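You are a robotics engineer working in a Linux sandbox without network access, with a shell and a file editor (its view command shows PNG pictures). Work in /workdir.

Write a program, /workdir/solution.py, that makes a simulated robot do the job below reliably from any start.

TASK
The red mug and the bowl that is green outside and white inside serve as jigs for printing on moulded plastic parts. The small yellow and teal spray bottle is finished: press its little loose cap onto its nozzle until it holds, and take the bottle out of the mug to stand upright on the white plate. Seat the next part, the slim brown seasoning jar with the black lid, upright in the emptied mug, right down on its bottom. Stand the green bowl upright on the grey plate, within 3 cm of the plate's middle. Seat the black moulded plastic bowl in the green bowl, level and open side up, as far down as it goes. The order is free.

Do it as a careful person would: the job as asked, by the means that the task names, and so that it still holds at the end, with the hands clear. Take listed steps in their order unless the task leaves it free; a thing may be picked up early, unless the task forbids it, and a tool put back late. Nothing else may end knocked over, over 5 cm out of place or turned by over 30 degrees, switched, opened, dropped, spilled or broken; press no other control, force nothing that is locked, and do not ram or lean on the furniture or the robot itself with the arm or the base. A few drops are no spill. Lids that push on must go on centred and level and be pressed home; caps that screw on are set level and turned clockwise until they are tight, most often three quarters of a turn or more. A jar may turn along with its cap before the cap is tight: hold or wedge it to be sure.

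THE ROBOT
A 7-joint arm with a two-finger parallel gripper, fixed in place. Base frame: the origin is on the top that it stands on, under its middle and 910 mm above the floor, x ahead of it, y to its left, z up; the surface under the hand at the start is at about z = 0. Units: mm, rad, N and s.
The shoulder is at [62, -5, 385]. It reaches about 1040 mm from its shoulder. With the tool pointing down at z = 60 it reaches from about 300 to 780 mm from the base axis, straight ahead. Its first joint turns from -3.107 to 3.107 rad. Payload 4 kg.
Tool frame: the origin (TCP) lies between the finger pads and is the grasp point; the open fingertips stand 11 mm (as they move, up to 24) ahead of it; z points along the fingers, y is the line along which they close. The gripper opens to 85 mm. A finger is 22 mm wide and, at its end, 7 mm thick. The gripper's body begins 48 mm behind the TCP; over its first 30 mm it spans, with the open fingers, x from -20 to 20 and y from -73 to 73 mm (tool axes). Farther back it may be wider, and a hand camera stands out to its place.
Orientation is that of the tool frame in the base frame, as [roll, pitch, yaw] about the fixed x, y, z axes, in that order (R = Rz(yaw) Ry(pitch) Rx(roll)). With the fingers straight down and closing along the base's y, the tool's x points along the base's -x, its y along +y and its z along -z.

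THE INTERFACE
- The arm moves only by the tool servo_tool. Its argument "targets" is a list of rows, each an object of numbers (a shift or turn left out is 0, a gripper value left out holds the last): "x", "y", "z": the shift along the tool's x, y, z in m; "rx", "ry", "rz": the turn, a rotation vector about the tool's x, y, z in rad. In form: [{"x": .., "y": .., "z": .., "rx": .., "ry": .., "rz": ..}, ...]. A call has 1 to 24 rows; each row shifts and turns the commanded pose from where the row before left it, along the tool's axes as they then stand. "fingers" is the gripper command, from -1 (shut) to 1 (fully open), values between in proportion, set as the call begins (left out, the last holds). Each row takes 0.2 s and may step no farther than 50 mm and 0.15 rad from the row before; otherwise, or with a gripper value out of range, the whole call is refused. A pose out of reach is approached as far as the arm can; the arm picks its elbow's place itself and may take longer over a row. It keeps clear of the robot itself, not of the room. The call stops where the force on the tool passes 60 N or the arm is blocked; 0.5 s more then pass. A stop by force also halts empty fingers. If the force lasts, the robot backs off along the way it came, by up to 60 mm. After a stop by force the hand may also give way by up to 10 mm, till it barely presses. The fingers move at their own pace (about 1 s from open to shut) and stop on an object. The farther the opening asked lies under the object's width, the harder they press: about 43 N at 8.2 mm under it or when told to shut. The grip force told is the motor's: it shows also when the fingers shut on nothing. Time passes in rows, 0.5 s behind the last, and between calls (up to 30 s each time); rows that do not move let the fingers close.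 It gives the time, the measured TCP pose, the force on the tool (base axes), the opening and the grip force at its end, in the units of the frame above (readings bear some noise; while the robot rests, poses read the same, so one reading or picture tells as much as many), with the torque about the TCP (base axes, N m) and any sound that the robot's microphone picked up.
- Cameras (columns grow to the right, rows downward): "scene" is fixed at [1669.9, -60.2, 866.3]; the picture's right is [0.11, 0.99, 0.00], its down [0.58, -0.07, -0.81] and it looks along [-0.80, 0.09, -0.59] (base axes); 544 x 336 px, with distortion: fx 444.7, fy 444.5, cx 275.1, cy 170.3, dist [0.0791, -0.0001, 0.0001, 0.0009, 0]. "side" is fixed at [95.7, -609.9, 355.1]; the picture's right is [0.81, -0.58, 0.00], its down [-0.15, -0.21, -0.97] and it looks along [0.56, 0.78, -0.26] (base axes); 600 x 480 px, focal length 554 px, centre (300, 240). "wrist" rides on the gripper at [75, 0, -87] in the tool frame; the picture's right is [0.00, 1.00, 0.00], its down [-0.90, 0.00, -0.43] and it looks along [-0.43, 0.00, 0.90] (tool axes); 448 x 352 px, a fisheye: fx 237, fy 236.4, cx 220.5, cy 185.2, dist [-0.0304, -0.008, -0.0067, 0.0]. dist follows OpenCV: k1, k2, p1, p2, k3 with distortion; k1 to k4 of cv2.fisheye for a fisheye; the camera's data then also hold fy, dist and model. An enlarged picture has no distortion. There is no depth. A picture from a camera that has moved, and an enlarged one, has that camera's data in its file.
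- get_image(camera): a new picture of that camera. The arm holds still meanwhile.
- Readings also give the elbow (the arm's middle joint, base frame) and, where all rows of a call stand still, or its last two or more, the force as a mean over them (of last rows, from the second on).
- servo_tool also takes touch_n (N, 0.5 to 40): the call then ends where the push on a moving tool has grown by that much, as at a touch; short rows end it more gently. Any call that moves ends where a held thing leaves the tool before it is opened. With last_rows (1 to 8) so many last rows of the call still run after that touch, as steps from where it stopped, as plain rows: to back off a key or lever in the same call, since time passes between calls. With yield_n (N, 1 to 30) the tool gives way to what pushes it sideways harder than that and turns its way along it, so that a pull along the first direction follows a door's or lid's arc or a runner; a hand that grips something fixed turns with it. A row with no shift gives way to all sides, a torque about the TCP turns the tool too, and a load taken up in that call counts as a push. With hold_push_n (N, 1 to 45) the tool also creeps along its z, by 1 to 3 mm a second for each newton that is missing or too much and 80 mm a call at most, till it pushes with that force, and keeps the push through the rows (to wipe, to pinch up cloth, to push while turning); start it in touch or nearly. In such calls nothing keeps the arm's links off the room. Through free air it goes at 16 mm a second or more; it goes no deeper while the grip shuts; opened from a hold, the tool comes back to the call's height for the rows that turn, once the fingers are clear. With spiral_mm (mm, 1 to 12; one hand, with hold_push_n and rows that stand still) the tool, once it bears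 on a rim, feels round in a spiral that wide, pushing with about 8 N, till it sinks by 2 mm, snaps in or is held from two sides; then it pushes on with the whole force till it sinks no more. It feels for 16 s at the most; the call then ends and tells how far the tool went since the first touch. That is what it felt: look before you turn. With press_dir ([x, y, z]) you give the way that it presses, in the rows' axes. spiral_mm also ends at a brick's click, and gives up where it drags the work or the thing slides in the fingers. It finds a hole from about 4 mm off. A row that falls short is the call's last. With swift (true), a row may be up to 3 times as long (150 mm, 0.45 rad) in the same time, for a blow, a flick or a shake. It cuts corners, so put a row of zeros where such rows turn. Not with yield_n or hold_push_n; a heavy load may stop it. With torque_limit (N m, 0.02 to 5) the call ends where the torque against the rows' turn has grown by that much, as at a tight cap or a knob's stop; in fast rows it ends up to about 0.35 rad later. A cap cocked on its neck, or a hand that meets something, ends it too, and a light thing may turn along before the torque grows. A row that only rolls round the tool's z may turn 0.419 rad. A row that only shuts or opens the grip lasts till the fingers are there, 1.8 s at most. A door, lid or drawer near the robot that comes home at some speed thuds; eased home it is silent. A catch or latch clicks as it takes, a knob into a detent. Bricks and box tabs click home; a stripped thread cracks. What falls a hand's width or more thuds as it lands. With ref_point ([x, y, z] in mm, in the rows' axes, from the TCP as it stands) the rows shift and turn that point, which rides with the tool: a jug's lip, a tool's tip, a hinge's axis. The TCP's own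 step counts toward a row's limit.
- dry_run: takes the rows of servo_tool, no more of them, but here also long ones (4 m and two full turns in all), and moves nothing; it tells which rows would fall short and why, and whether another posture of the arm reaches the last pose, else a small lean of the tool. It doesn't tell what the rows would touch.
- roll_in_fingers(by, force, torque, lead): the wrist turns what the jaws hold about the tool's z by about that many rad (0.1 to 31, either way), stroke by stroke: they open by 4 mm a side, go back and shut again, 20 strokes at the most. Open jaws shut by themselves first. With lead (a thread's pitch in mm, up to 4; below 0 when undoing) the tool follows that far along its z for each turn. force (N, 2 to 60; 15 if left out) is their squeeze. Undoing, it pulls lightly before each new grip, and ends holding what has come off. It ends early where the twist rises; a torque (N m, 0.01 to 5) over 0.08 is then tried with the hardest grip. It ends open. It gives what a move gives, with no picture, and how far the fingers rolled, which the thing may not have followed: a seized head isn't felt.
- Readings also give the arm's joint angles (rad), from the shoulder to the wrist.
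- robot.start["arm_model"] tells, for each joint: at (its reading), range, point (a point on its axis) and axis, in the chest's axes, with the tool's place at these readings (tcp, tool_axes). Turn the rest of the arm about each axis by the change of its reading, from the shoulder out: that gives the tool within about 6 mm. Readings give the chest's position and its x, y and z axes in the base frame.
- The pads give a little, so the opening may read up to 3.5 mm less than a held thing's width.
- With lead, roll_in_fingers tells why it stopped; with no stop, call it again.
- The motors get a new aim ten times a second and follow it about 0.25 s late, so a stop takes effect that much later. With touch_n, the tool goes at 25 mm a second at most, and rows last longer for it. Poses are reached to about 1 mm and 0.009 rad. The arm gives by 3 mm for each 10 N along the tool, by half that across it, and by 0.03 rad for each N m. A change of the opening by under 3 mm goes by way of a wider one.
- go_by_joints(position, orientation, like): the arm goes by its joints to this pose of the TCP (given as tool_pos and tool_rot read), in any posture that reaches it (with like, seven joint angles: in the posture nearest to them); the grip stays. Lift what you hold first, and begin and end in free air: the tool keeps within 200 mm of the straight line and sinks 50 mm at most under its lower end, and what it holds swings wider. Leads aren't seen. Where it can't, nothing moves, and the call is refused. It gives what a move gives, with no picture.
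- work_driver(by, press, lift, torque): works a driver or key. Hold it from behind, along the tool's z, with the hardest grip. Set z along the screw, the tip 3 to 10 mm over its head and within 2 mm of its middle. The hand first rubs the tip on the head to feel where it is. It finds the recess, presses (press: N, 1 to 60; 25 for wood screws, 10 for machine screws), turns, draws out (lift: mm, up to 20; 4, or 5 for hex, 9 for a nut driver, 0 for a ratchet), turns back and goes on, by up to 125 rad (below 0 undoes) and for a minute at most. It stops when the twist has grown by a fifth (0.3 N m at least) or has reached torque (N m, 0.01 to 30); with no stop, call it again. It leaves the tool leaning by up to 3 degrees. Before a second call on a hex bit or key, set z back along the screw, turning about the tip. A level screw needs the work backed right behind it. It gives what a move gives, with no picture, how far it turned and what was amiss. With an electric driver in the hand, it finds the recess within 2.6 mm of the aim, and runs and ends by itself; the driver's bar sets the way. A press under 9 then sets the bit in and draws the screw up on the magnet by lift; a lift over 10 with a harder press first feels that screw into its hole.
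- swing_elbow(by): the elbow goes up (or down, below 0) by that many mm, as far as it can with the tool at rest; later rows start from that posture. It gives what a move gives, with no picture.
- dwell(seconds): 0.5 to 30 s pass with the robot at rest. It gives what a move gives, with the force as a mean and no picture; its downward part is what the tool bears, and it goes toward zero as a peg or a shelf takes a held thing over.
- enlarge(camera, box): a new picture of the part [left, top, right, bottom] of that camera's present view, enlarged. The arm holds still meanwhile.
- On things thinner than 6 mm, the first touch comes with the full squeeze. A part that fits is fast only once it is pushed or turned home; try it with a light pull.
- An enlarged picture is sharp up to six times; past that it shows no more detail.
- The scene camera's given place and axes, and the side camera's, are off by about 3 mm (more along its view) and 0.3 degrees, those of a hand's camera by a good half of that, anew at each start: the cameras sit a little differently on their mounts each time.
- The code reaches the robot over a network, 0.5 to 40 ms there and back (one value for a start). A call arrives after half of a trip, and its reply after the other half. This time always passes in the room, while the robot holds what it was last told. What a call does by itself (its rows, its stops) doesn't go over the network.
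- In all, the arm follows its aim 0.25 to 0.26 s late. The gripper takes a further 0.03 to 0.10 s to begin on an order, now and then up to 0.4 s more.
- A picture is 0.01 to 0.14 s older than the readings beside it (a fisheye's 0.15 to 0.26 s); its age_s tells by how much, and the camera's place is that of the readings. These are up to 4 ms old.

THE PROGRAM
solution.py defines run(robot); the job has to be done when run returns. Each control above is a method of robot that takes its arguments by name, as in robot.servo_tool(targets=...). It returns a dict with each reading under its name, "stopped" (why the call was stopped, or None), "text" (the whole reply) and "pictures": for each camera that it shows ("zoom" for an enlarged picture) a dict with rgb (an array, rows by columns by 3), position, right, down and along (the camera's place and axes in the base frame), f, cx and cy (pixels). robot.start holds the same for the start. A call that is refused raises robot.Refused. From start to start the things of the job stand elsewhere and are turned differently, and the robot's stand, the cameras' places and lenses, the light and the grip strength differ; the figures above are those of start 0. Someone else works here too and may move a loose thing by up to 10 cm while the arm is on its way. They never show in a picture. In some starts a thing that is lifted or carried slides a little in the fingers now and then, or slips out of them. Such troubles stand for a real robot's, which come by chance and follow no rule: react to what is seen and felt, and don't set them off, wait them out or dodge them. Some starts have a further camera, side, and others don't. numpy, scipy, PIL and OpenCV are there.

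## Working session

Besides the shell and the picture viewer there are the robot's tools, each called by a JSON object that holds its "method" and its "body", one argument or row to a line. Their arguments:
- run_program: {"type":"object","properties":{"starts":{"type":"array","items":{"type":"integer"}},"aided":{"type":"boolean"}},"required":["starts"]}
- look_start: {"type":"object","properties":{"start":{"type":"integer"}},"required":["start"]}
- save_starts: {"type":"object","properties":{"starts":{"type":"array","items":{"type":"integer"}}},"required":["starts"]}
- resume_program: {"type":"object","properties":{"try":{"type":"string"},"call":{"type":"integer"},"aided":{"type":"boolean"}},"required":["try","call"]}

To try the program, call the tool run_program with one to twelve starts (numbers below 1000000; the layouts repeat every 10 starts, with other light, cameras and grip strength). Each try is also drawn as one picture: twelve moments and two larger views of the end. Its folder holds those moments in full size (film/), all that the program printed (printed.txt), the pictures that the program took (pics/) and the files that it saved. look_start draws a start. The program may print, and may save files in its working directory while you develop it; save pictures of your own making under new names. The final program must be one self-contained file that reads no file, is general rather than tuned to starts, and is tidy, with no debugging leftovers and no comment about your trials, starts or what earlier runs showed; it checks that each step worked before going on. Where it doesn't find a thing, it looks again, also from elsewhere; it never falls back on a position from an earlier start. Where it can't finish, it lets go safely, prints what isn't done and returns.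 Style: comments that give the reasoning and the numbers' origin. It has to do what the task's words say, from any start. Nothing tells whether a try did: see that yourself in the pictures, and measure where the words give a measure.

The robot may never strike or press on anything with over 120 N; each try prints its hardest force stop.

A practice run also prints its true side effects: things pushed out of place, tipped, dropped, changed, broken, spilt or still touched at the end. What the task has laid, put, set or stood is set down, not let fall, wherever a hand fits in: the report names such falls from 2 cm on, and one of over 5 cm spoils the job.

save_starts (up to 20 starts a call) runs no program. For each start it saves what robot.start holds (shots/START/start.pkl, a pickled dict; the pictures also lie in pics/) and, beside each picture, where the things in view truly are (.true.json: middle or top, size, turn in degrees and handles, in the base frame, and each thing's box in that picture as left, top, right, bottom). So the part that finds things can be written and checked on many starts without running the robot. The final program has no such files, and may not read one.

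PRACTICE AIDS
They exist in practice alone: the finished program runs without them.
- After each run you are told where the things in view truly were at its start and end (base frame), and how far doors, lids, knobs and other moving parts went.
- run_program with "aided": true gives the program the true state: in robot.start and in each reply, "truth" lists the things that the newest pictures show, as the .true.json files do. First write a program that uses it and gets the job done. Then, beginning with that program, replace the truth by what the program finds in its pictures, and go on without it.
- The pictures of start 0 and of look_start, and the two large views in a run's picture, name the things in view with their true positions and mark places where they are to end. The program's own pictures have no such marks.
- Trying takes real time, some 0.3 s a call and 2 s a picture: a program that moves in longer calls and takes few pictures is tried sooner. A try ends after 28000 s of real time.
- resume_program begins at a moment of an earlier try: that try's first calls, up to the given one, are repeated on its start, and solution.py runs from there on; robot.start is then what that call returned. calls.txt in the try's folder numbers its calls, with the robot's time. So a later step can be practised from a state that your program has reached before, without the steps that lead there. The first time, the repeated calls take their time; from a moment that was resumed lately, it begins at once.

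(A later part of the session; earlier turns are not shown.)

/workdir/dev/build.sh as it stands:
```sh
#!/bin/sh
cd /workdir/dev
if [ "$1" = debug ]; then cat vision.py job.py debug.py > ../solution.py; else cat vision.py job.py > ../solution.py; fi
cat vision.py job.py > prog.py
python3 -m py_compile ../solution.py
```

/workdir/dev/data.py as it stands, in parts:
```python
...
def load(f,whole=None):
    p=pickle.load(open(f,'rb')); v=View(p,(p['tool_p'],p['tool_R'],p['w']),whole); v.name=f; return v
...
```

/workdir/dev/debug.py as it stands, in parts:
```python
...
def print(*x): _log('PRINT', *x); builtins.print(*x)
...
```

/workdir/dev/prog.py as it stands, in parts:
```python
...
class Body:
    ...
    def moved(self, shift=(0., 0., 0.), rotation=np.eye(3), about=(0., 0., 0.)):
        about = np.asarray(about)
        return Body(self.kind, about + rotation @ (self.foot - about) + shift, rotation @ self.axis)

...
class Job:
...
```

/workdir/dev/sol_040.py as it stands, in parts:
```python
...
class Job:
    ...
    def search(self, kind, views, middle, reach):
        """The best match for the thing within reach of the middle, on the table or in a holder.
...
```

```bash
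cd /workdir && cat > solution.py <<'E'
def run(robot):
    s = robot.start
    print("pose", s["tool_pos"], s["tool_rot"], s["ft_force"], s["gripper_width"], s["stopped"])
    r = robot.get_image(camera="wrist")
    t = r.get("truth")
    for x in (t.get("things", t) if isinstance(t, dict) else t or []):
        if x["name"] in ("lid", "throat spray bottle"):
            print(x["name"], x["centre"], x.get("tilt"))
E
python3 - <<'E'
import json
for k in ['030_zoom','036_zoom','067_zoom','097_zoom','126_zoom']:
    print(k,json.load(open(f'/workdir/runs/041_start247/pics/{k}.json')))
E
```

```text
030_zoom {'position': [683.6, 173.1, 120.7], 'right': [0.9843, -0.1769, 0.002], 'down': [-0.1604, -0.8877, 0.4316], 'along': [-0.0745, -0.4251, -0.9021], 'f': 1076.0, 'cx': 226.5, 'cy': 14.5, 'age_s': 0.186}
036_zoom {'position': [757.0, -19.3, 313.5], 'right': [0.0004, -1.0, 0.004], 'down': [-0.902, 0.0014, 0.4318], 'along': [-0.4318, -0.0038, -0.902], 'f': 567.1, 'cx': 222.4, 'cy': 203.7, 'age_s': 0.187}
067_zoom {'position': [754.2, -19.9, 312.9], 'right': [0.0012, -1.0, 0.0058], 'down': [-0.9003, 0.0014, 0.4352], 'along': [-0.4352, -0.0056, -0.9003], 'f': 564.3, 'cx': 223.8, 'cy': 208.2, 'age_s': 0.169}
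097_zoom {'position': [753.3, -20.2, 313.0], 'right': [0.0008, -1.0, 0.005], 'down': [-0.9007, 0.0014, 0.4346], 'along': [-0.4346, -0.0048, -0.9007], 'f': 555.9, 'cx': 226.8, 'cy': 207.0, 'age_s': 0.181}
126_zoom {'position': [752.8, -20.0, 313.3], 'right': [0.0003, -1.0, 0.0025], 'down': [-0.9034, 0.0009, 0.4288], 'along': [-0.4288, -0.0024, -0.9034], 'f': 568.0, 'cx': 222.4, 'cy': 206.6, 'age_s': 0.17}
```

{"method": "resume_program", "body": {
  "try": "041_start247",
  "call": 32,
  "aided": true
}}

```text
start 247: the program ran to its end; ended at 68 s after 1 calls; force stops 0; side effects: throat spray/cap is still touched; picture: runs/043_start247/film.png
truly, at the start (base frame, mm): throat spray bottle middle [680.0, -20.0, 83.0], turned 0.0 degrees; small serving plate middle [442.0, 39.0, 13.0], turned 92.0 degrees; seasoning jar middle [536.0, 235.0, 63.0], turned -150.0 degrees; mug middle [680.0, -38.0, 48.0], turned -90.0 degrees; cereal bowl middle [850.0, 200.0, 34.0], turned 0.0 degrees; side plate middle [840.0, 10.0, 10.0], turned 0.0 degrees; black plastic bowl middle [712.0, 307.0, 30.0], turned 0.0 degrees; seasoning jar flip lid middle [536.0, 235.0, 130.0], turned to -0.0 degrees (shut 0.0, open 150.0); clear salad tub middle [310.0, 317.0, 43.0], turned 95.0 degrees; spinach leaf middle [340.0, 313.0, 8.0], turned 90.0 degrees; spinach leaf middle [278.0, 246.0, 9.0], turned 21.0 degrees; bag of shredded cheese middle [494.0, 438.0, 54.0]; spinach leaf middle [288.0, 398.0, 9.0], turned 160.0 degrees; short pepper oil bottle middle [319.0, 606.0, 126.0], turned 50.0 degrees
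truly, at the end (base frame, mm): throat spray bottle middle [680.0, -20.0, 83.0], turned 0.0 degrees; small serving plate middle [442.0, 39.0, 13.0], turned 92.0 degrees; seasoning jar middle [536.0, 235.0, 63.0], turned -150.0 degrees; mug middle [680.0, -38.0, 48.0], turned -90.0 degrees; cereal bowl middle [850.0, 200.0, 34.0], turned 0.0 degrees; side plate middle [840.0, 10.0, 10.0], turned 0.0 degrees; black plastic bowl middle [712.0, 307.0, 30.0], turned 0.0 degrees; lid middle [679.0, -20.0, 175.0], turned -80.0 degrees; seasoning jar flip lid middle [536.0, 235.0, 130.0], turned to -0.0 degrees (shut 0.0, open 150.0); salt canister spout middle [880.0, 329.0, 137.0], turned to -0.0 degrees (shut 0.0, open 60.0); salt canister middle [880.0, 350.0, 69.0], turned 0.0 degrees
truly, parts that move: seasoning jar flip lid turns from 0 (shut) to 150 (open) degrees: -0 at the start, -0 to -0 on the way, -0 at the end; salt canister spout turns from 0 (shut) to 60 (open) degrees: -0 at the start, -0 to -0 on the way, -0 at the end
pose [678.4, -19.4, 192.3] [-3.14, 0.0, 0.002] [0.2, 0.1, 1.8] 24.1 stopped in row 8: the force on the tool changed by as much as was asked; the commanded pose now lies on the row's line, as far along as the tool got
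throat spray bottle [680.0, -20.0, 83.0] 0
lid [679.0, -20.0, 175.0] 0
```

{"method": "resume_program", "body": {
  "try": "041_start247",
  "call": 107,
  "aided": true
}}

```text
start 247: the program ran to its end; ended at 170 s after 1 calls; force stops 0; side effects: throat spray/cap is still touched; picture: runs/044_start247/film.png
truly, at the start (base frame, mm): throat spray bottle middle [680.0, -20.0, 83.0], turned 0.0 degrees; small serving plate middle [442.0, 39.0, 13.0], turned 92.0 degrees; seasoning jar middle [536.0, 235.0, 63.0], turned -150.0 degrees; mug middle [680.0, -38.0, 48.0], turned -90.0 degrees; cereal bowl middle [850.0, 200.0, 34.0], turned 0.0 degrees; side plate middle [840.0, 10.0, 10.0], turned 0.0 degrees; black plastic bowl middle [712.0, 307.0, 30.0], turned 0.0 degrees; seasoning jar flip lid middle [536.0, 235.0, 130.0], turned to -0.0 degrees (shut 0.0, open 150.0); clear salad tub middle [310.0, 317.0, 43.0], turned 95.0 degrees; spinach leaf middle [340.0, 313.0, 8.0], turned 90.0 degrees; spinach leaf middle [278.0, 246.0, 9.0], turned 21.0 degrees; bag of shredded cheese middle [494.0, 438.0, 54.0]; spinach leaf middle [288.0, 398.0, 9.0], turned 160.0 degrees; short pepper oil bottle middle [319.0, 606.0, 126.0], turned 50.0 degrees
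truly, at the end (base frame, mm): throat spray bottle middle [679.0, -20.0, 83.0], turned 0.0 degrees; small serving plate middle [442.0, 39.0, 13.0], turned 92.0 degrees; seasoning jar middle [536.0, 235.0, 63.0], turned -150.0 degrees; mug middle [680.0, -38.0, 48.0], turned -90.0 degrees; cereal bowl middle [850.0, 200.0, 34.0], turned 0.0 degrees; side plate middle [840.0, 10.0, 10.0], turned 0.0 degrees; black plastic bowl middle [712.0, 307.0, 30.0], turned 0.0 degrees; lid middle [679.0, -20.0, 168.0], turned -80.0 degrees; seasoning jar flip lid middle [536.0, 235.0, 130.0], turned to -0.0 degrees (shut 0.0, open 150.0); salt canister spout middle [880.0, 329.0, 137.0], turned to -0.0 degrees (shut 0.0, open 60.0); salt canister middle [880.0, 350.0, 69.0], turned 0.0 degrees
truly, parts that move: seasoning jar flip lid turns from 0 (shut) to 150 (open) degrees: -0 at the start, -0 to -0 on the way, -0 at the end; salt canister spout turns from 0 (shut) to 60 (open) degrees: -0 at the start, -0 to -0 on the way, -0 at the end
pose [678.4, -20.2, 185.1] [3.14, 0.002, 0.0] [0.6, 0.2, 1.8] 24.1 stopped in row 10: the force on the tool changed by as much as was asked; the commanded pose now lies on the row's line, as far along as the tool got
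throat spray bottle [679.0, -20.0, 83.0] 1
lid [679.0, -20.0, 168.0] 1
```

{"method": "resume_program", "body": {
  "try": "041_start247",
  "call": 123,
  "aided": true
}}

```text
start 247: the program ran to its end; ended at 194 s after 1 calls; force stops 0; side effects: throat spray/cap is still touched; picture: runs/045_start247/film.png
truly, at the start (base frame, mm): throat spray bottle middle [680.0, -20.0, 83.0], turned 0.0 degrees; small serving plate middle [442.0, 39.0, 13.0], turned 92.0 degrees; seasoning jar middle [536.0, 235.0, 63.0], turned -150.0 degrees; mug middle [680.0, -38.0, 48.0], turned -90.0 degrees; cereal bowl middle [850.0, 200.0, 34.0], turned 0.0 degrees; side plate middle [840.0, 10.0, 10.0], turned 0.0 degrees; black plastic bowl middle [712.0, 307.0, 30.0], turned 0.0 degrees; seasoning jar flip lid middle [536.0, 235.0, 130.0], turned to -0.0 degrees (shut 0.0, open 150.0); clear salad tub middle [310.0, 317.0, 43.0], turned 95.0 degrees; spinach leaf middle [340.0, 313.0, 8.0], turned 90.0 degrees; spinach leaf middle [278.0, 246.0, 9.0], turned 21.0 degrees; bag of shredded cheese middle [494.0, 438.0, 54.0]; spinach leaf middle [288.0, 398.0, 9.0], turned 160.0 degrees; short pepper oil bottle middle [319.0, 606.0, 126.0], turned 50.0 degrees
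truly, at the end (base frame, mm): throat spray bottle middle [680.0, -20.0, 83.0], turned 0.0 degrees; small serving plate middle [442.0, 39.0, 13.0], turned 92.0 degrees; seasoning jar middle [536.0, 235.0, 63.0], turned -150.0 degrees; mug middle [680.0, -38.0, 48.0], turned -90.0 degrees; cereal bowl middle [850.0, 200.0, 34.0], turned 0.0 degrees; side plate middle [840.0, 10.0, 10.0], turned 0.0 degrees; black plastic bowl middle [712.0, 307.0, 30.0], turned 0.0 degrees; lid middle [680.0, -20.0, 168.0], turned -80.0 degrees; seasoning jar flip lid middle [536.0, 235.0, 130.0], turned to -0.0 degrees (shut 0.0, open 150.0); salt canister spout middle [880.0, 329.0, 137.0], turned to -0.0 degrees (shut 0.0, open 60.0); salt canister middle [880.0, 350.0, 69.0], turned 0.0 degrees
truly, parts that move: seasoning jar flip lid turns from 0 (shut) to 150 (open) degrees: -0 at the start, -0 to -0 on the way, -0 at the end; salt canister spout turns from 0 (shut) to 60 (open) degrees: -0 at the start, -0 to -0 on the way, -0 at the end
pose [679.5, -20.0, 184.8] [3.14, -0.002, 0.0] [-0.1, 0.1, 1.7] 24.1 stopped in row 8: the force on the tool changed by as much as was asked; the commanded pose now lies on the row's line, as far along as the tool got
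throat spray bottle [680.0, -20.0, 83.0] 0
lid [680.0, -20.0, 168.0] 1
```

```bash
cd /workdir && cp dev/sol_040.py solution.py && cat > dev/n1.py <<'E'
import glob,re,pickle,numpy as np,os
from scipy.spatial.transform import Rotation as R
num=lambda s: np.array([float(x) for x in s.split()])
out=[]
for f in sorted(glob.glob('runs/0[234]*/log.txt')):
    d=os.path.dirname(f)
    if not os.path.exists(d+'/rec.pkl'): continue
    rec=pickle.load(open(d+'/rec.pkl','rb'))
    L=open(f).read().split('\n')
    inh=bot=None; inside=False; T=[]; err=None; mount=None
    for l in L:
        m=re.search(r'true_up_camera.*mount \[([^\]]*)\]',l)
        if m: mount=num(m.group(1))
        m=re.search(r'measure_held -> <cap.*inhand \[([^\]]*)\]',l)
        if m and not T: inh=num(m.group(1))
        m=re.search(r"recognise 'bottle' -> <bottle \[([^\]]*)\]",l)
        if m and not T: bot=num(m.group(1))
        if 'feel_onto_nozzle' in l and '->' not in l: inside=True
        elif 'feel_onto_nozzle' in l:
            inside=False
            if 'True' in l: break
        elif inside and 'touch_n' in l: T.append(int(l.split()[0]))
    if not T or inh is None or bot is None: continue
    pts=[]
    for n in T:
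        rep=rec[n][2]; A=R.from_euler('xyz',rep['tool_rot']).as_matrix()
        foot=np.array(rep['tool_pos'])+A@inh
        pts.append(((foot-bot)*[1,1,0])@A)
    pts=np.array(pts)[:,:2]
    out.append((d,len(T),np.degrees(np.arctan2(A[1,0],A[0,0])),pts,bot,mount))
S=np.array([o[3][-1] for o in out])
print(len(S),'mean',S.mean(0),'std',S.std(0),'max',abs(S).max(0))
for o in out: print(o[0][5:],o[1],'%.0f'%o[2],np.round(o[3][-1],2),'first',np.round(o[3][0],2),'bot',o[4][:2],'mount',o[5])
pickle.dump(out,open('dev/n1.pkl','wb'))
E
python3 dev/n1.py
```

```text
78 mean [0.36665063 0.02820228] std [0.51217085 0.43462885] max [1.37146805 1.3586907 ]
020_start90 4 -10 [ 0.28 -0.17] first [-0.48  0.65] bot [680.4 -70.2] mount [ 1.5 -0.5 -2.1]
020_start91 4 0 [ 0.53 -0.18] first [0.37 0.42] bot [677.5 -19.9] mount [-2.2  0.8  3.1]
020_start92 1 -0 [ 0.04 -0.15] first [ 0.04 -0.15] bot [730.6 -20. ] mount [-0.8 -0.5  1.1]
020_start93 2 -10 [-0.5  -1.08] first [0.31 0.61] bot [681.  -70.2] mount [-1.  -1.   1.4]
020_start94 1 -0 [ 1.16 -1.36] first [ 1.16 -1.36] bot [631.  -19.7] mount [ 0.7 -1.8 -1. ]
020_start95 9 -0 [ 0.93 -0.32] first [-0.73 -0.15] bot [681.3 -19.7] mount [-0.8  1.9  1. ]
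020_start96 1 0 [1.23 0.16] first [1.23 0.16] bot [731.  -20.2] mount [-0.1 -0.9  0.1]
020_start97 1 -0 [0.31 0.27] first [0.31 0.27] bot [681.1 -20.5] mount [ 0.8  2.  -1.1]
020_start98 4 -0 [ 0.77 -0.62] first [-0.17 -0.82] bot [677.5 -20. ] mount [-1.8 -1.   2.4]
020_start99 1 -0 [-0.29  0.25] first [-0.29  0.25] bot [731.1 -19.5] mount [-2.1 -0.9  2.9]
021_start100 1 -10 [ 0.51 -1.17] first [ 0.51 -1.17] bot [680.4 -70.7] mount [ 1.2 -1.1 -1.6]
021_start101 5 0 [0.53 0.29] first [0.5  0.65] bot [679.8 -20.7] mount [ 0.9  0.1 -1.2]
021_start102 4 0 [ 0.57 -0.22] first [0.16 0.28] bot [726.8 -20.1] mount [-1.3 -0.8  1.7]
021_start103 1 -10 [ 0.81 -0.04] first [ 0.81 -0.04] bot [681.5 -69.9] mount [-2.3 -1.1  3.2]
021_start104 9 1 [-0.4  -0.25] first [ 2.2  -1.84] bot [631.9 -20. ] mount [ 0.5 -0.2 -0.6]
021_start105 1 0 [ 0.43 -0.01] first [ 0.43 -0.01] bot [679.1 -19.6] mount [ 0.5  0.1 -0.6]
021_start106 2 0 [0.5  0.12] first [ 0.33 -0.28] bot [730.3 -19.5] mount [-0.2 -0.3  0.2]
021_start107 9 1 [ 0.67 -0.22] first [0.73 1.12] bot [678.9 -20. ] mount [-1.6 -0.2  2.2]
022_start110 4 -10 [ 0.24 -0.55] first [-0.43  0.48] bot [681.  -70.9] mount [-0.4 -0.8  0.5]
022_start111 6 -0 [0.37 0.51] first [ 0.23 -0.46] bot [678.4 -20.4] mount [-0.4  0.9  0.5]
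022_start112 7 0 [0.56 0.45] first [-0.34 -0.45] bot [730.6 -19.2] mount [ 2.1 -0.2 -3. ]
022_start113 2 -10 [ 0.29 -0.13] first [-0.52  0.43] bot [677.3 -69.1] mount [-3.1  1.6  4.2]
022_start114 1 0 [-0.7   0.51] first [-0.7   0.51] bot [631.5 -19.5] mount [ 1.4  0.9 -2. ]
022_start116 5 0 [0.13 0.08] first [0.43 0.28] bot [730.4 -19.9] mount [-1.3 -1.8  1.7]
022_start117 1 -0 [0.66 0.18] first [0.66 0.18] bot [681.9 -20.9] mount [ 1.2  0.2 -1.6]
022_start119 4 0 [0.57 0.32] first [0.27 0.02] bot [727.1 -19.8] mount [-2.7  1.2  3.8]
031_start120 4 -10 [ 0.28 -0.63] first [-0.17 -0.03] bot [677.4 -69.2] mount [-0.9 -1.6  1.2]
031_start121 1 -0 [0.17 0.38] first [0.17 0.38] bot [680.1 -20. ] mount [-0.6  1.6  0.8]
031_start122 1 0 [-0.79 -0.59] first [-0.79 -0.59] bot [730. -20.] mount [ 0.2 -0.2 -0.3]
031_start123 9 -10 [ 0.49 -0.28] first [-1.38 -0.33] bot [679.4 -70.1] mount [-0.4 -1.   0.5]
031_start124 3 0 [0.63 0.53] first [0.2  0.06] bot [630.1 -19.9] mount [-1.8 -0.2  2.5]
031_start125 1 0 [ 0.16 -0.05] first [ 0.16 -0.05] bot [677.7 -20. ] mount [-3.   0.3  4.1]
031_start126 1 0 [0.23 0.02] first [0.23 0.02] bot [731.8 -19.9] mount [ 1.7 -2.2 -2.4]
031_start127 1 0 [ 0.47 -0.18] first [ 0.47 -0.18] bot [678.6 -19.8] mount [-1.8  1.7  2.4]
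031_start128 1 0 [0.27 0.08] first [0.27 0.08] bot [678.6 -19.1] mount [-0.7 -0.4  0.9]
031_start129 1 -0 [0.47 0.28] first [0.47 0.28] bot [730.5 -20.5] mount [-1.3 -1.6  1.8]
032_start130 1 -10 [0.73 0.26] first [0.73 0.26] bot [679.9 -69.9] mount [-0.   0.3  0. ]
032_start132 1 0 [ 0.34 -0.58] first [ 0.34 -0.58] bot [732.1 -20.2] mount [-0.9  0.5  1.3]
032_start133 3 -10 [0.23 0.33] first [0.35 0.82] bot [683.1 -70.4] mount [ 2.6  1.5 -3.6]
032_start136 6 0 [0.17 0.32] first [1.07 0.75] bot [730.3 -20.1] mount [ 0.6  0.4 -0.9]
032_start137 2 0 [-0.53 -0.18] first [0.53 0.52] bot [679.1 -20.7] mount [-0.8 -0.6  1.1]
032_start139 1 0 [0.63 0.85] first [0.63 0.85] bot [728.7 -20.4] mount [-1.   0.6  1.3]
034_start150 2 -10 [0.72 0.26] first [-0.5  -0.74] bot [680.5 -69.9] mount [ 1.4 -0.5 -2. ]
034_start152 6 0 [-0.77  0.08] first [ 0.47 -0.75] bot [729.3 -20.2] mount [ 0.1 -1.3 -0.2]
034_start154 2 0 [0.67 0.55] first [-0.13 -1.15] bot [630.4 -20. ] mount [ 1.1 -0.9 -1.5]
034_start155 3 0 [-0.07  0.39] first [0.23 1.09] bot [677.6 -20.5] mount [-0.4  0.2  0.5]
034_start157 3 0 [0.33 0.41] first [-0.47 -0.35] bot [679.4 -20.3] mount [-1.9  1.3  2.7]
034_start159 4 -0 [-1.04 -0.35] first [0.24 1.14] bot [731.6 -20. ] mount [ 0.7  0.8 -1. ]
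035_start160 1 -10 [ 0.04 -0.09] first [ 0.04 -0.09] bot [681.4 -70.9] mount [-0.7  0.8  1. ]
035_start161 4 0 [ 0.73 -0.11] first [ 0.6  -0.55] bot [679.8 -19.4] mount [-1.1  1.5  1.5]
035_start162 4 0 [1.37 0.02] first [ 1.13 -0.79] bot [730.8 -19.5] mount [ 0.5 -0.4 -0.7]
035_start163 1 -10 [ 0.95 -0.31] first [ 0.95 -0.31] bot [677.7 -69.9] mount [-2.   1.9  2.7]
035_start164 2 0 [ 0.13 -0.35] first [-1.27  0.34] bot [628.8 -19.8] mount [ 0.1 -1.  -0.1]
035_start165 5 -0 [0.6  0.68] first [0.73 1.18] bot [680.8 -19.4] mount [ 1.1  1.5 -1.5]
035_start166 1 0 [0.29 0.65] first [0.29 0.65] bot [730.4 -19.6] mount [ 0.8 -0.1 -1.1]
035_start167 6 0 [0.33 0.32] first [0.03 0.12] bot [676.8 -19.5] mount [-1.9 -0.7  2.6]
035_start168 1 0 [ 0.2  -0.08] first [ 0.2  -0.08] bot [677.9 -19.5] mount [-2.7 -0.4  3.7]
035_start169 6 0 [0.44 0.49] first [0.34 0.69] bot [730.2 -19.8] mount [-2.   0.   2.8]
037_start220 6 -10 [0.68 0.63] first [-0.26  0.32] bot [677.8 -69.4] mount [-2.   0.7  2.8]
038_start170 2 -10 [-0.44  0.02] first [ 0.03 -0.17] bot [678.  -69.3] mount [-1.1 -1.8  1.5]
038_start171 5 0 [-0.1   0.22] first [0.   0.52] bot [679.2 -20.1] mount [-2.1  3.8  2.9]
038_start172 6 0 [0.96 0.16] first [-0.17 -0.45] bot [730.  -19.3] mount [-1.7  0.9  2.4]
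038_start173 1 -10 [ 1.33 -0.18] first [ 1.33 -0.18] bot [679.  -69.8] mount [-1.4  0.4  1.9]
038_start174 8 1 [0.3  1.03] first [-0.64  0.78] bot [631.  -19.6] mount [ 1.6 -0.3 -2.2]
038_start175 1 0 [0.53 0.45] first [0.53 0.45] bot [679.3 -19.6] mount [-0.8 -1.9  1.2]
038_start176 1 0 [ 0.7  -0.19] first [ 0.7  -0.19] bot [726.7 -20.3] mount [-2.4  0.7  3.3]
038_start177 1 -1 [ 0.36 -0.17] first [ 0.36 -0.17] bot [678.7 -20.2] mount [ 0.1  0.1 -0.1]
038_start178 9 0 [ 1.   -0.15] first [0.73 0.55] bot [678.5 -20.2] mount [-1.   1.1  1.3]
038_start179 9 0 [ 0.03 -0.42] first [1.29 1.29] bot [730.8 -19.7] mount [ 0.5  0.6 -0.6]
039_start171 2 0 [ 0.39 -0.28] first [0.1  1.15] bot [679.4 -20.3] mount [-1.9  3.8  2.6]
039_start172 3 -0 [1.27 0.54] first [0.37 0.02] bot [730.  -19.7] mount [-1.7  1.4  2.4]
039_start173 1 -10 [1.26 0.2 ] first [1.26 0.2 ] bot [679.2 -69.8] mount [-1.2  0.2  1.7]
039_start174 3 1 [0.26 0.59] first [-0.33 -0.92] bot [630.9 -19.9] mount [ 1.7 -0.1 -2.3]
039_start176 3 0 [1.03 0.12] first [-0.03  0.52] bot [727.2 -20.6] mount [-2.1  0.8  2.9]
039_start182 1 0 [ 0.2  -0.55] first [ 0.2  -0.55] bot [730.6 -19. ] mount [ 1.6  0.1 -2.1]
039_start186 1 0 [0.49 0.32] first [0.49 0.32] bot [728.9 -20.1] mount [-0.6 -0.1  0.8]
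039_start189 6 0 [-1.    0.05] first [ 1.   -0.08] bot [729.6 -19.6] mount [-0.8  0.1  1.1]
042_start247 3 -0 [0.3  0.05] first [0.57 0.55] bot [678.9 -20.1] mount [-0.8 -0.4  1. ]
```

```bash
cd /workdir && cat > dev/n2.py <<'E'
import numpy as np, pickle
out=pickle.load(open('dev/n1.pkl','rb'))
F=np.array([o[3][0] for o in out]); print('first landing: mean',F.mean(0),'std',F.std(0))
rng=np.random.default_rng(0); N=200000
def sim(spreads,play=.6,scatter=.5):
    t=rng.standard_t(5,(N,2))
    b=np.array([.4,0])+t*[.35,.28]
    n=np.full(N,99); c=0
    for s in spreads:
        br=b+rng.normal(0,.12,(N,2))
        for k in range(10):
            c+=1
            p=s*np.sqrt(k)*np.array([np.cos(2.4*k),np.sin(2.4*k)])+rng.normal(0,scatter,(N,2))
            hit=(np.linalg.norm(p-br,axis=1)<play)&(n==99); n[hit]=c
    return ['%.4f'%x for x in ((n==1).mean(),(n>10).mean(),(n>20).mean(),(n>30).mean(),(n==99).mean())]
for sc in (.5,.35):
  for sp in ((.25,.4,.3,.55),(.25,.4,.55,.7),(.25,.45,.55,.65)):
    print(sc,sp,sim(sp,.65,sc))
E
python3 dev/n2.py; md5sum solution.py
```

```text
first landing: mean [0.26510742 0.0790987 ] std [0.59546517 0.61497068]
0.5 (0.25, 0.4, 0.3, 0.55) ['0.3514', '0.0823', '0.0245', '0.0133', '0.0078']
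0.5 (0.25, 0.4, 0.55, 0.7) ['0.3504', '0.0825', '0.0252', '0.0114', '0.0066']
0.5 (0.25, 0.45, 0.55, 0.65) ['0.3488', '0.0825', '0.0258', '0.0116', '0.0066']
0.35 (0.25, 0.4, 0.3, 0.55) ['0.4437', '0.0722', '0.0241', '0.0161', '0.0091']
0.35 (0.25, 0.4, 0.55, 0.7) ['0.4428', '0.0722', '0.0242', '0.0115', '0.0068']
0.35 (0.25, 0.45, 0.55, 0.65) ['0.4448', '0.0718', '0.0226', '0.0108', '0.0064']
63f144ddb23dd450885f8153ba9abd83  solution.py
```

```bash
cd /workdir && sh dev/build.sh debug && cat >> solution.py <<'E'

_feel = Job.feel_onto_nozzle
def _miss(self, spread):
    if self.tries["cap", "bottle"] == 1:
        self.things["bottle"] = self.things["bottle"].moved((-3., 0., 0.))
    return _feel(self, spread)
Job.feel_onto_nozzle = _miss
E
python3 -m py_compile solution.py && echo ok
```

```text
ok
```

{"method": "run_program", "body": {
  "starts": [190,192,194,197],
  "aided": true
}}

```text
start 190: the program ran to its end; ended at 415 s after 327 calls; force stops 0; side effects: none; picture: runs/046_start190/film.png
truly, at the start (base frame, mm): throat spray bottle middle [680.0, -70.0, 83.0], turned 0.0 degrees; small serving plate middle [464.0, -74.0, 13.0], turned 4.0 degrees; seasoning jar middle [582.0, 88.0, 63.0], turned 87.0 degrees; mug middle [680.0, -88.0, 48.0], turned -90.0 degrees; cereal bowl middle [850.0, 150.0, 34.0], turned 0.0 degrees; side plate middle [840.0, -40.0, 10.0], turned 0.0 degrees; black plastic bowl middle [712.0, 257.0, 30.0], turned 0.0 degrees; clear salad tub middle [310.0, 267.0, 43.0], turned 95.0 degrees; spinach leaf middle [278.0, 196.0, 9.0], turned 21.0 degrees; spinach leaf middle [288.0, 348.0, 9.0], turned 160.0 degrees; spinach leaf middle [340.0, 263.0, 8.0], turned 90.0 degrees; short pepper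 oil bottle middle [319.0, 556.0, 126.0], turned 50.0 degrees; bag of shredded cheese middle [494.0, 388.0, 54.0]; tall pepper oil bottle middle [304.0, 636.0, 173.0], turned 50.0 degrees
truly, at the end (base frame, mm): throat spray bottle middle [464.0, -75.0, 82.0], turned 0.0 degrees; small serving plate middle [464.0, -74.0, 13.0], turned 4.0 degrees; seasoning jar middle [681.0, -69.0, 70.0], turned 67.0 degrees; mug middle [680.0, -88.0, 48.0], turned -90.0 degrees; cereal bowl middle [843.0, -39.0, 40.0], turned -50.0 degrees; side plate middle [840.0, -40.0, 10.0], turned 0.0 degrees; black plastic bowl middle [843.0, -39.0, 64.0], turned -56.0 degrees; lid middle [464.0, -75.0, 166.0], turned -119.0 degrees; seasoning jar flip lid middle [681.0, -69.0, 137.0], turned to -0.0 degrees (shut 0.0, open 150.0); spinach leaf middle [340.0, 263.0, 8.0], turned 90.0 degrees; clear salad tub middle [310.0, 267.0, 43.0], turned 95.0 degrees; bag of shredded cheese middle [494.0, 388.0, 54.0]; spinach leaf middle [278.0, 196.0, 9.0], turned 21.0 degrees; crumpled clear bag middle [628.0, 387.0, 41.0]
truly, parts that move: seasoning jar flip lid turns from 0 (shut) to 150 (open) degrees: -0 at the start, -0 to 0.1 on the way, -0 at the end; salt canister spout turns from 0 (shut) to 60 (open) degrees: -0 at the start, -0 to -0 on the way, -0 at the end; egg carton lid turns from 0 (shut) to 165 (open) degrees: 6.9 at the start, 6.9 to 6.9 on the way, 6.9 at the end
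Trouble: the cap does not hold on the nozzle

start 192: the program ran to its end; ended at 427 s after 332 calls; force stops 0; side effects: none; picture: runs/046_start192/film.png
truly, at the start (base frame, mm): throat spray bottle middle [730.0, -20.0, 83.0], turned 0.0 degrees; small serving plate middle [335.0, -17.0, 13.0], turned -172.0 degrees; seasoning jar middle [604.0, 231.0, 63.0], turned -104.0 degrees; mug middle [730.0, -38.0, 48.0], turned -90.0 degrees; cereal bowl middle [900.0, 200.0, 34.0], turned 0.0 degrees; side plate middle [890.0, 10.0, 10.0], turned 0.0 degrees; black plastic bowl middle [762.0, 307.0, 30.0], turned 0.0 degrees
truly, at the end (base frame, mm): throat spray bottle middle [335.0, -17.0, 82.0], turned 0.0 degrees; small serving plate middle [335.0, -17.0, 13.0], turned -172.0 degrees; seasoning jar middle [733.0, -22.0, 70.0], turned -125.0 degrees; mug middle [730.0, -38.0, 48.0], turned -90.0 degrees; cereal bowl middle [890.0, 8.0, 40.0], turned -50.0 degrees; side plate middle [890.0, 10.0, 10.0], turned 0.0 degrees; black plastic bowl middle [890.0, 8.0, 64.0], turned -61.0 degrees; lid middle [335.0, -17.0, 166.0], turned -79.0 degrees; seasoning jar flip lid middle [732.0, -22.0, 137.0], turned to 0.0 degrees (shut 0.0, open 150.0); spinach leaf middle [328.0, 246.0, 9.0], turned 21.0 degrees
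truly, parts that move: seasoning jar flip lid turns from 0 (shut) to 150 (open) degrees: -0 at the start, -0 to -0 on the way, 0 at the end; salt canister spout turns from 0 (shut) to 60 (open) degrees: -0 at the start, -0 to -0 on the way, -0 at the end; egg carton lid turns from 0 (shut) to 165 (open) degrees: 6.9 at the start, 6.9 to 6.9 on the way, 6.9 at the end
Trouble: the cap does not hold on the nozzle

start 194: the program ran to its end; ended at 472 s after 371 calls; force stops 0; side effects: none; picture: runs/046_start194/film.png
truly, at the start (base frame, mm): throat spray bottle middle [630.0, -20.0, 83.0], turned 0.0 degrees; small serving plate middle [452.0, -18.0, 13.0], turned -180.0 degrees; seasoning jar middle [500.0, 175.0, 63.0], turned -167.0 degrees; mug middle [630.0, -38.0, 48.0], turned -90.0 degrees; cereal bowl middle [800.0, 200.0, 34.0], turned 0.0 degrees; side plate middle [790.0, 10.0, 10.0], turned 0.0 degrees; black plastic bowl middle [662.0, 307.0, 30.0], turned 0.0 degrees; seasoning jar flip lid middle [500.0, 175.0, 130.0], turned to -0.0 degrees (shut 0.0, open 150.0); lid middle [620.0, 100.0, 16.0], turned 0.0 degrees
truly, at the end (base frame, mm): throat spray bottle middle [453.0, -18.0, 82.0], turned -1.0 degrees; small serving plate middle [452.0, -18.0, 13.0], turned -180.0 degrees; seasoning jar middle [633.0, -19.0, 70.0], turned 79.0 degrees; mug middle [630.0, -38.0, 48.0], turned -90.0 degrees; cereal bowl middle [790.0, 12.0, 40.0], turned -50.0 degrees; side plate middle [790.0, 10.0, 10.0], turned 0.0 degrees; black plastic bowl middle [790.0, 12.0, 64.0], turned -54.0 degrees; lid middle [453.0, -18.0, 166.0], turned -79.0 degrees; seasoning jar flip lid middle [633.0, -19.0, 137.0], turned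 to 0.0 degrees (shut 0.0, open 150.0); salt canister spout middle [830.0, 329.0, 137.0], turned to -0.0 degrees (shut 0.0, open 60.0)
truly, parts that move: seasoning jar flip lid turns from 0 (shut) to 150 (open) degrees: -0 at the start, -0 to -0 on the way, 0 at the end; salt canister spout turns from 0 (shut) to 60 (open) degrees: -0 at the start, -0 to -0 on the way, -0 at the end; egg carton lid turns from 0 (shut) to 165 (open) degrees: 6.9 at the start, 6.9 to 6.9 on the way, 6.9 at the end
Trouble: the cap does not hold on the nozzle
Trouble: the thing left the fingers

start 197: the program ran to its end; ended at 434 s after 346 calls; force stops 0; side effects: none; picture: runs/046_start197/film.png
truly, at the start (base frame, mm): throat spray bottle middle [680.0, -20.0, 83.0], turned 0.0 degrees; small serving plate middle [442.0, 39.0, 13.0], turned 92.0 degrees; seasoning jar middle [536.0, 235.0, 63.0], turned -150.0 degrees; mug middle [680.0, -38.0, 48.0], turned -90.0 degrees; cereal bowl middle [850.0, 200.0, 34.0], turned 0.0 degrees; side plate middle [840.0, 10.0, 10.0], turned 0.0 degrees; black plastic bowl middle [712.0, 307.0, 30.0], turned 0.0 degrees; lid middle [670.0, 100.0, 16.0], turned 0.0 degrees; seasoning jar flip lid middle [536.0, 235.0, 130.0], turned to -0.0 degrees (shut 0.0, open 150.0)
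truly, at the end (base frame, mm): throat spray bottle middle [442.0, 40.0, 82.0], turned 10.0 degrees; small serving plate middle [442.0, 39.0, 13.0], turned 92.0 degrees; seasoning jar middle [684.0, -19.0, 70.0], turned -89.0 degrees; mug middle [680.0, -38.0, 48.0], turned -90.0 degrees; cereal bowl middle [839.0, 15.0, 40.0], turned -52.0 degrees; side plate middle [840.0, 10.0, 10.0], turned 0.0 degrees; black plastic bowl middle [839.0, 15.0, 64.0], turned -55.0 degrees; lid middle [442.0, 40.0, 166.0], turned -68.0 degrees; seasoning jar flip lid middle [684.0, -19.0, 137.0], turned to -0.0 degrees (shut 0.0, open 150.0); spinach leaf middle [278.0, 246.0, 9.0], turned 21.0 degrees; spinach leaf middle [340.0, 313.0, 8.0], turned 90.0 degrees; clear salad tub middle [310.0, 317.0, 43.0], turned 95.0 degrees
truly, parts that move: seasoning jar flip lid turns from 0 (shut) to 150 (open) degrees: -0 at the start, -0 to -0 on the way, -0 at the end; salt canister spout turns from 0 (shut) to 60 (open) degrees: -0 at the start, -0 to -0 on the way, -0 at the end; egg carton lid turns from 0 (shut) to 165 (open) degrees: 6.9 at the start, 6.9 to 6.9 on the way, 6.9 at the end
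Trouble: the cap does not hold on the nozzle
```

```bash
cd /workdir && cp dev/sol_040.py solution.py && md5sum solution.py && grep -n -i "truth\|open(\|pickle\|debug" solution.py
```

```text
63f144ddb23dd450885f8153ba9abd83  solution.py
```

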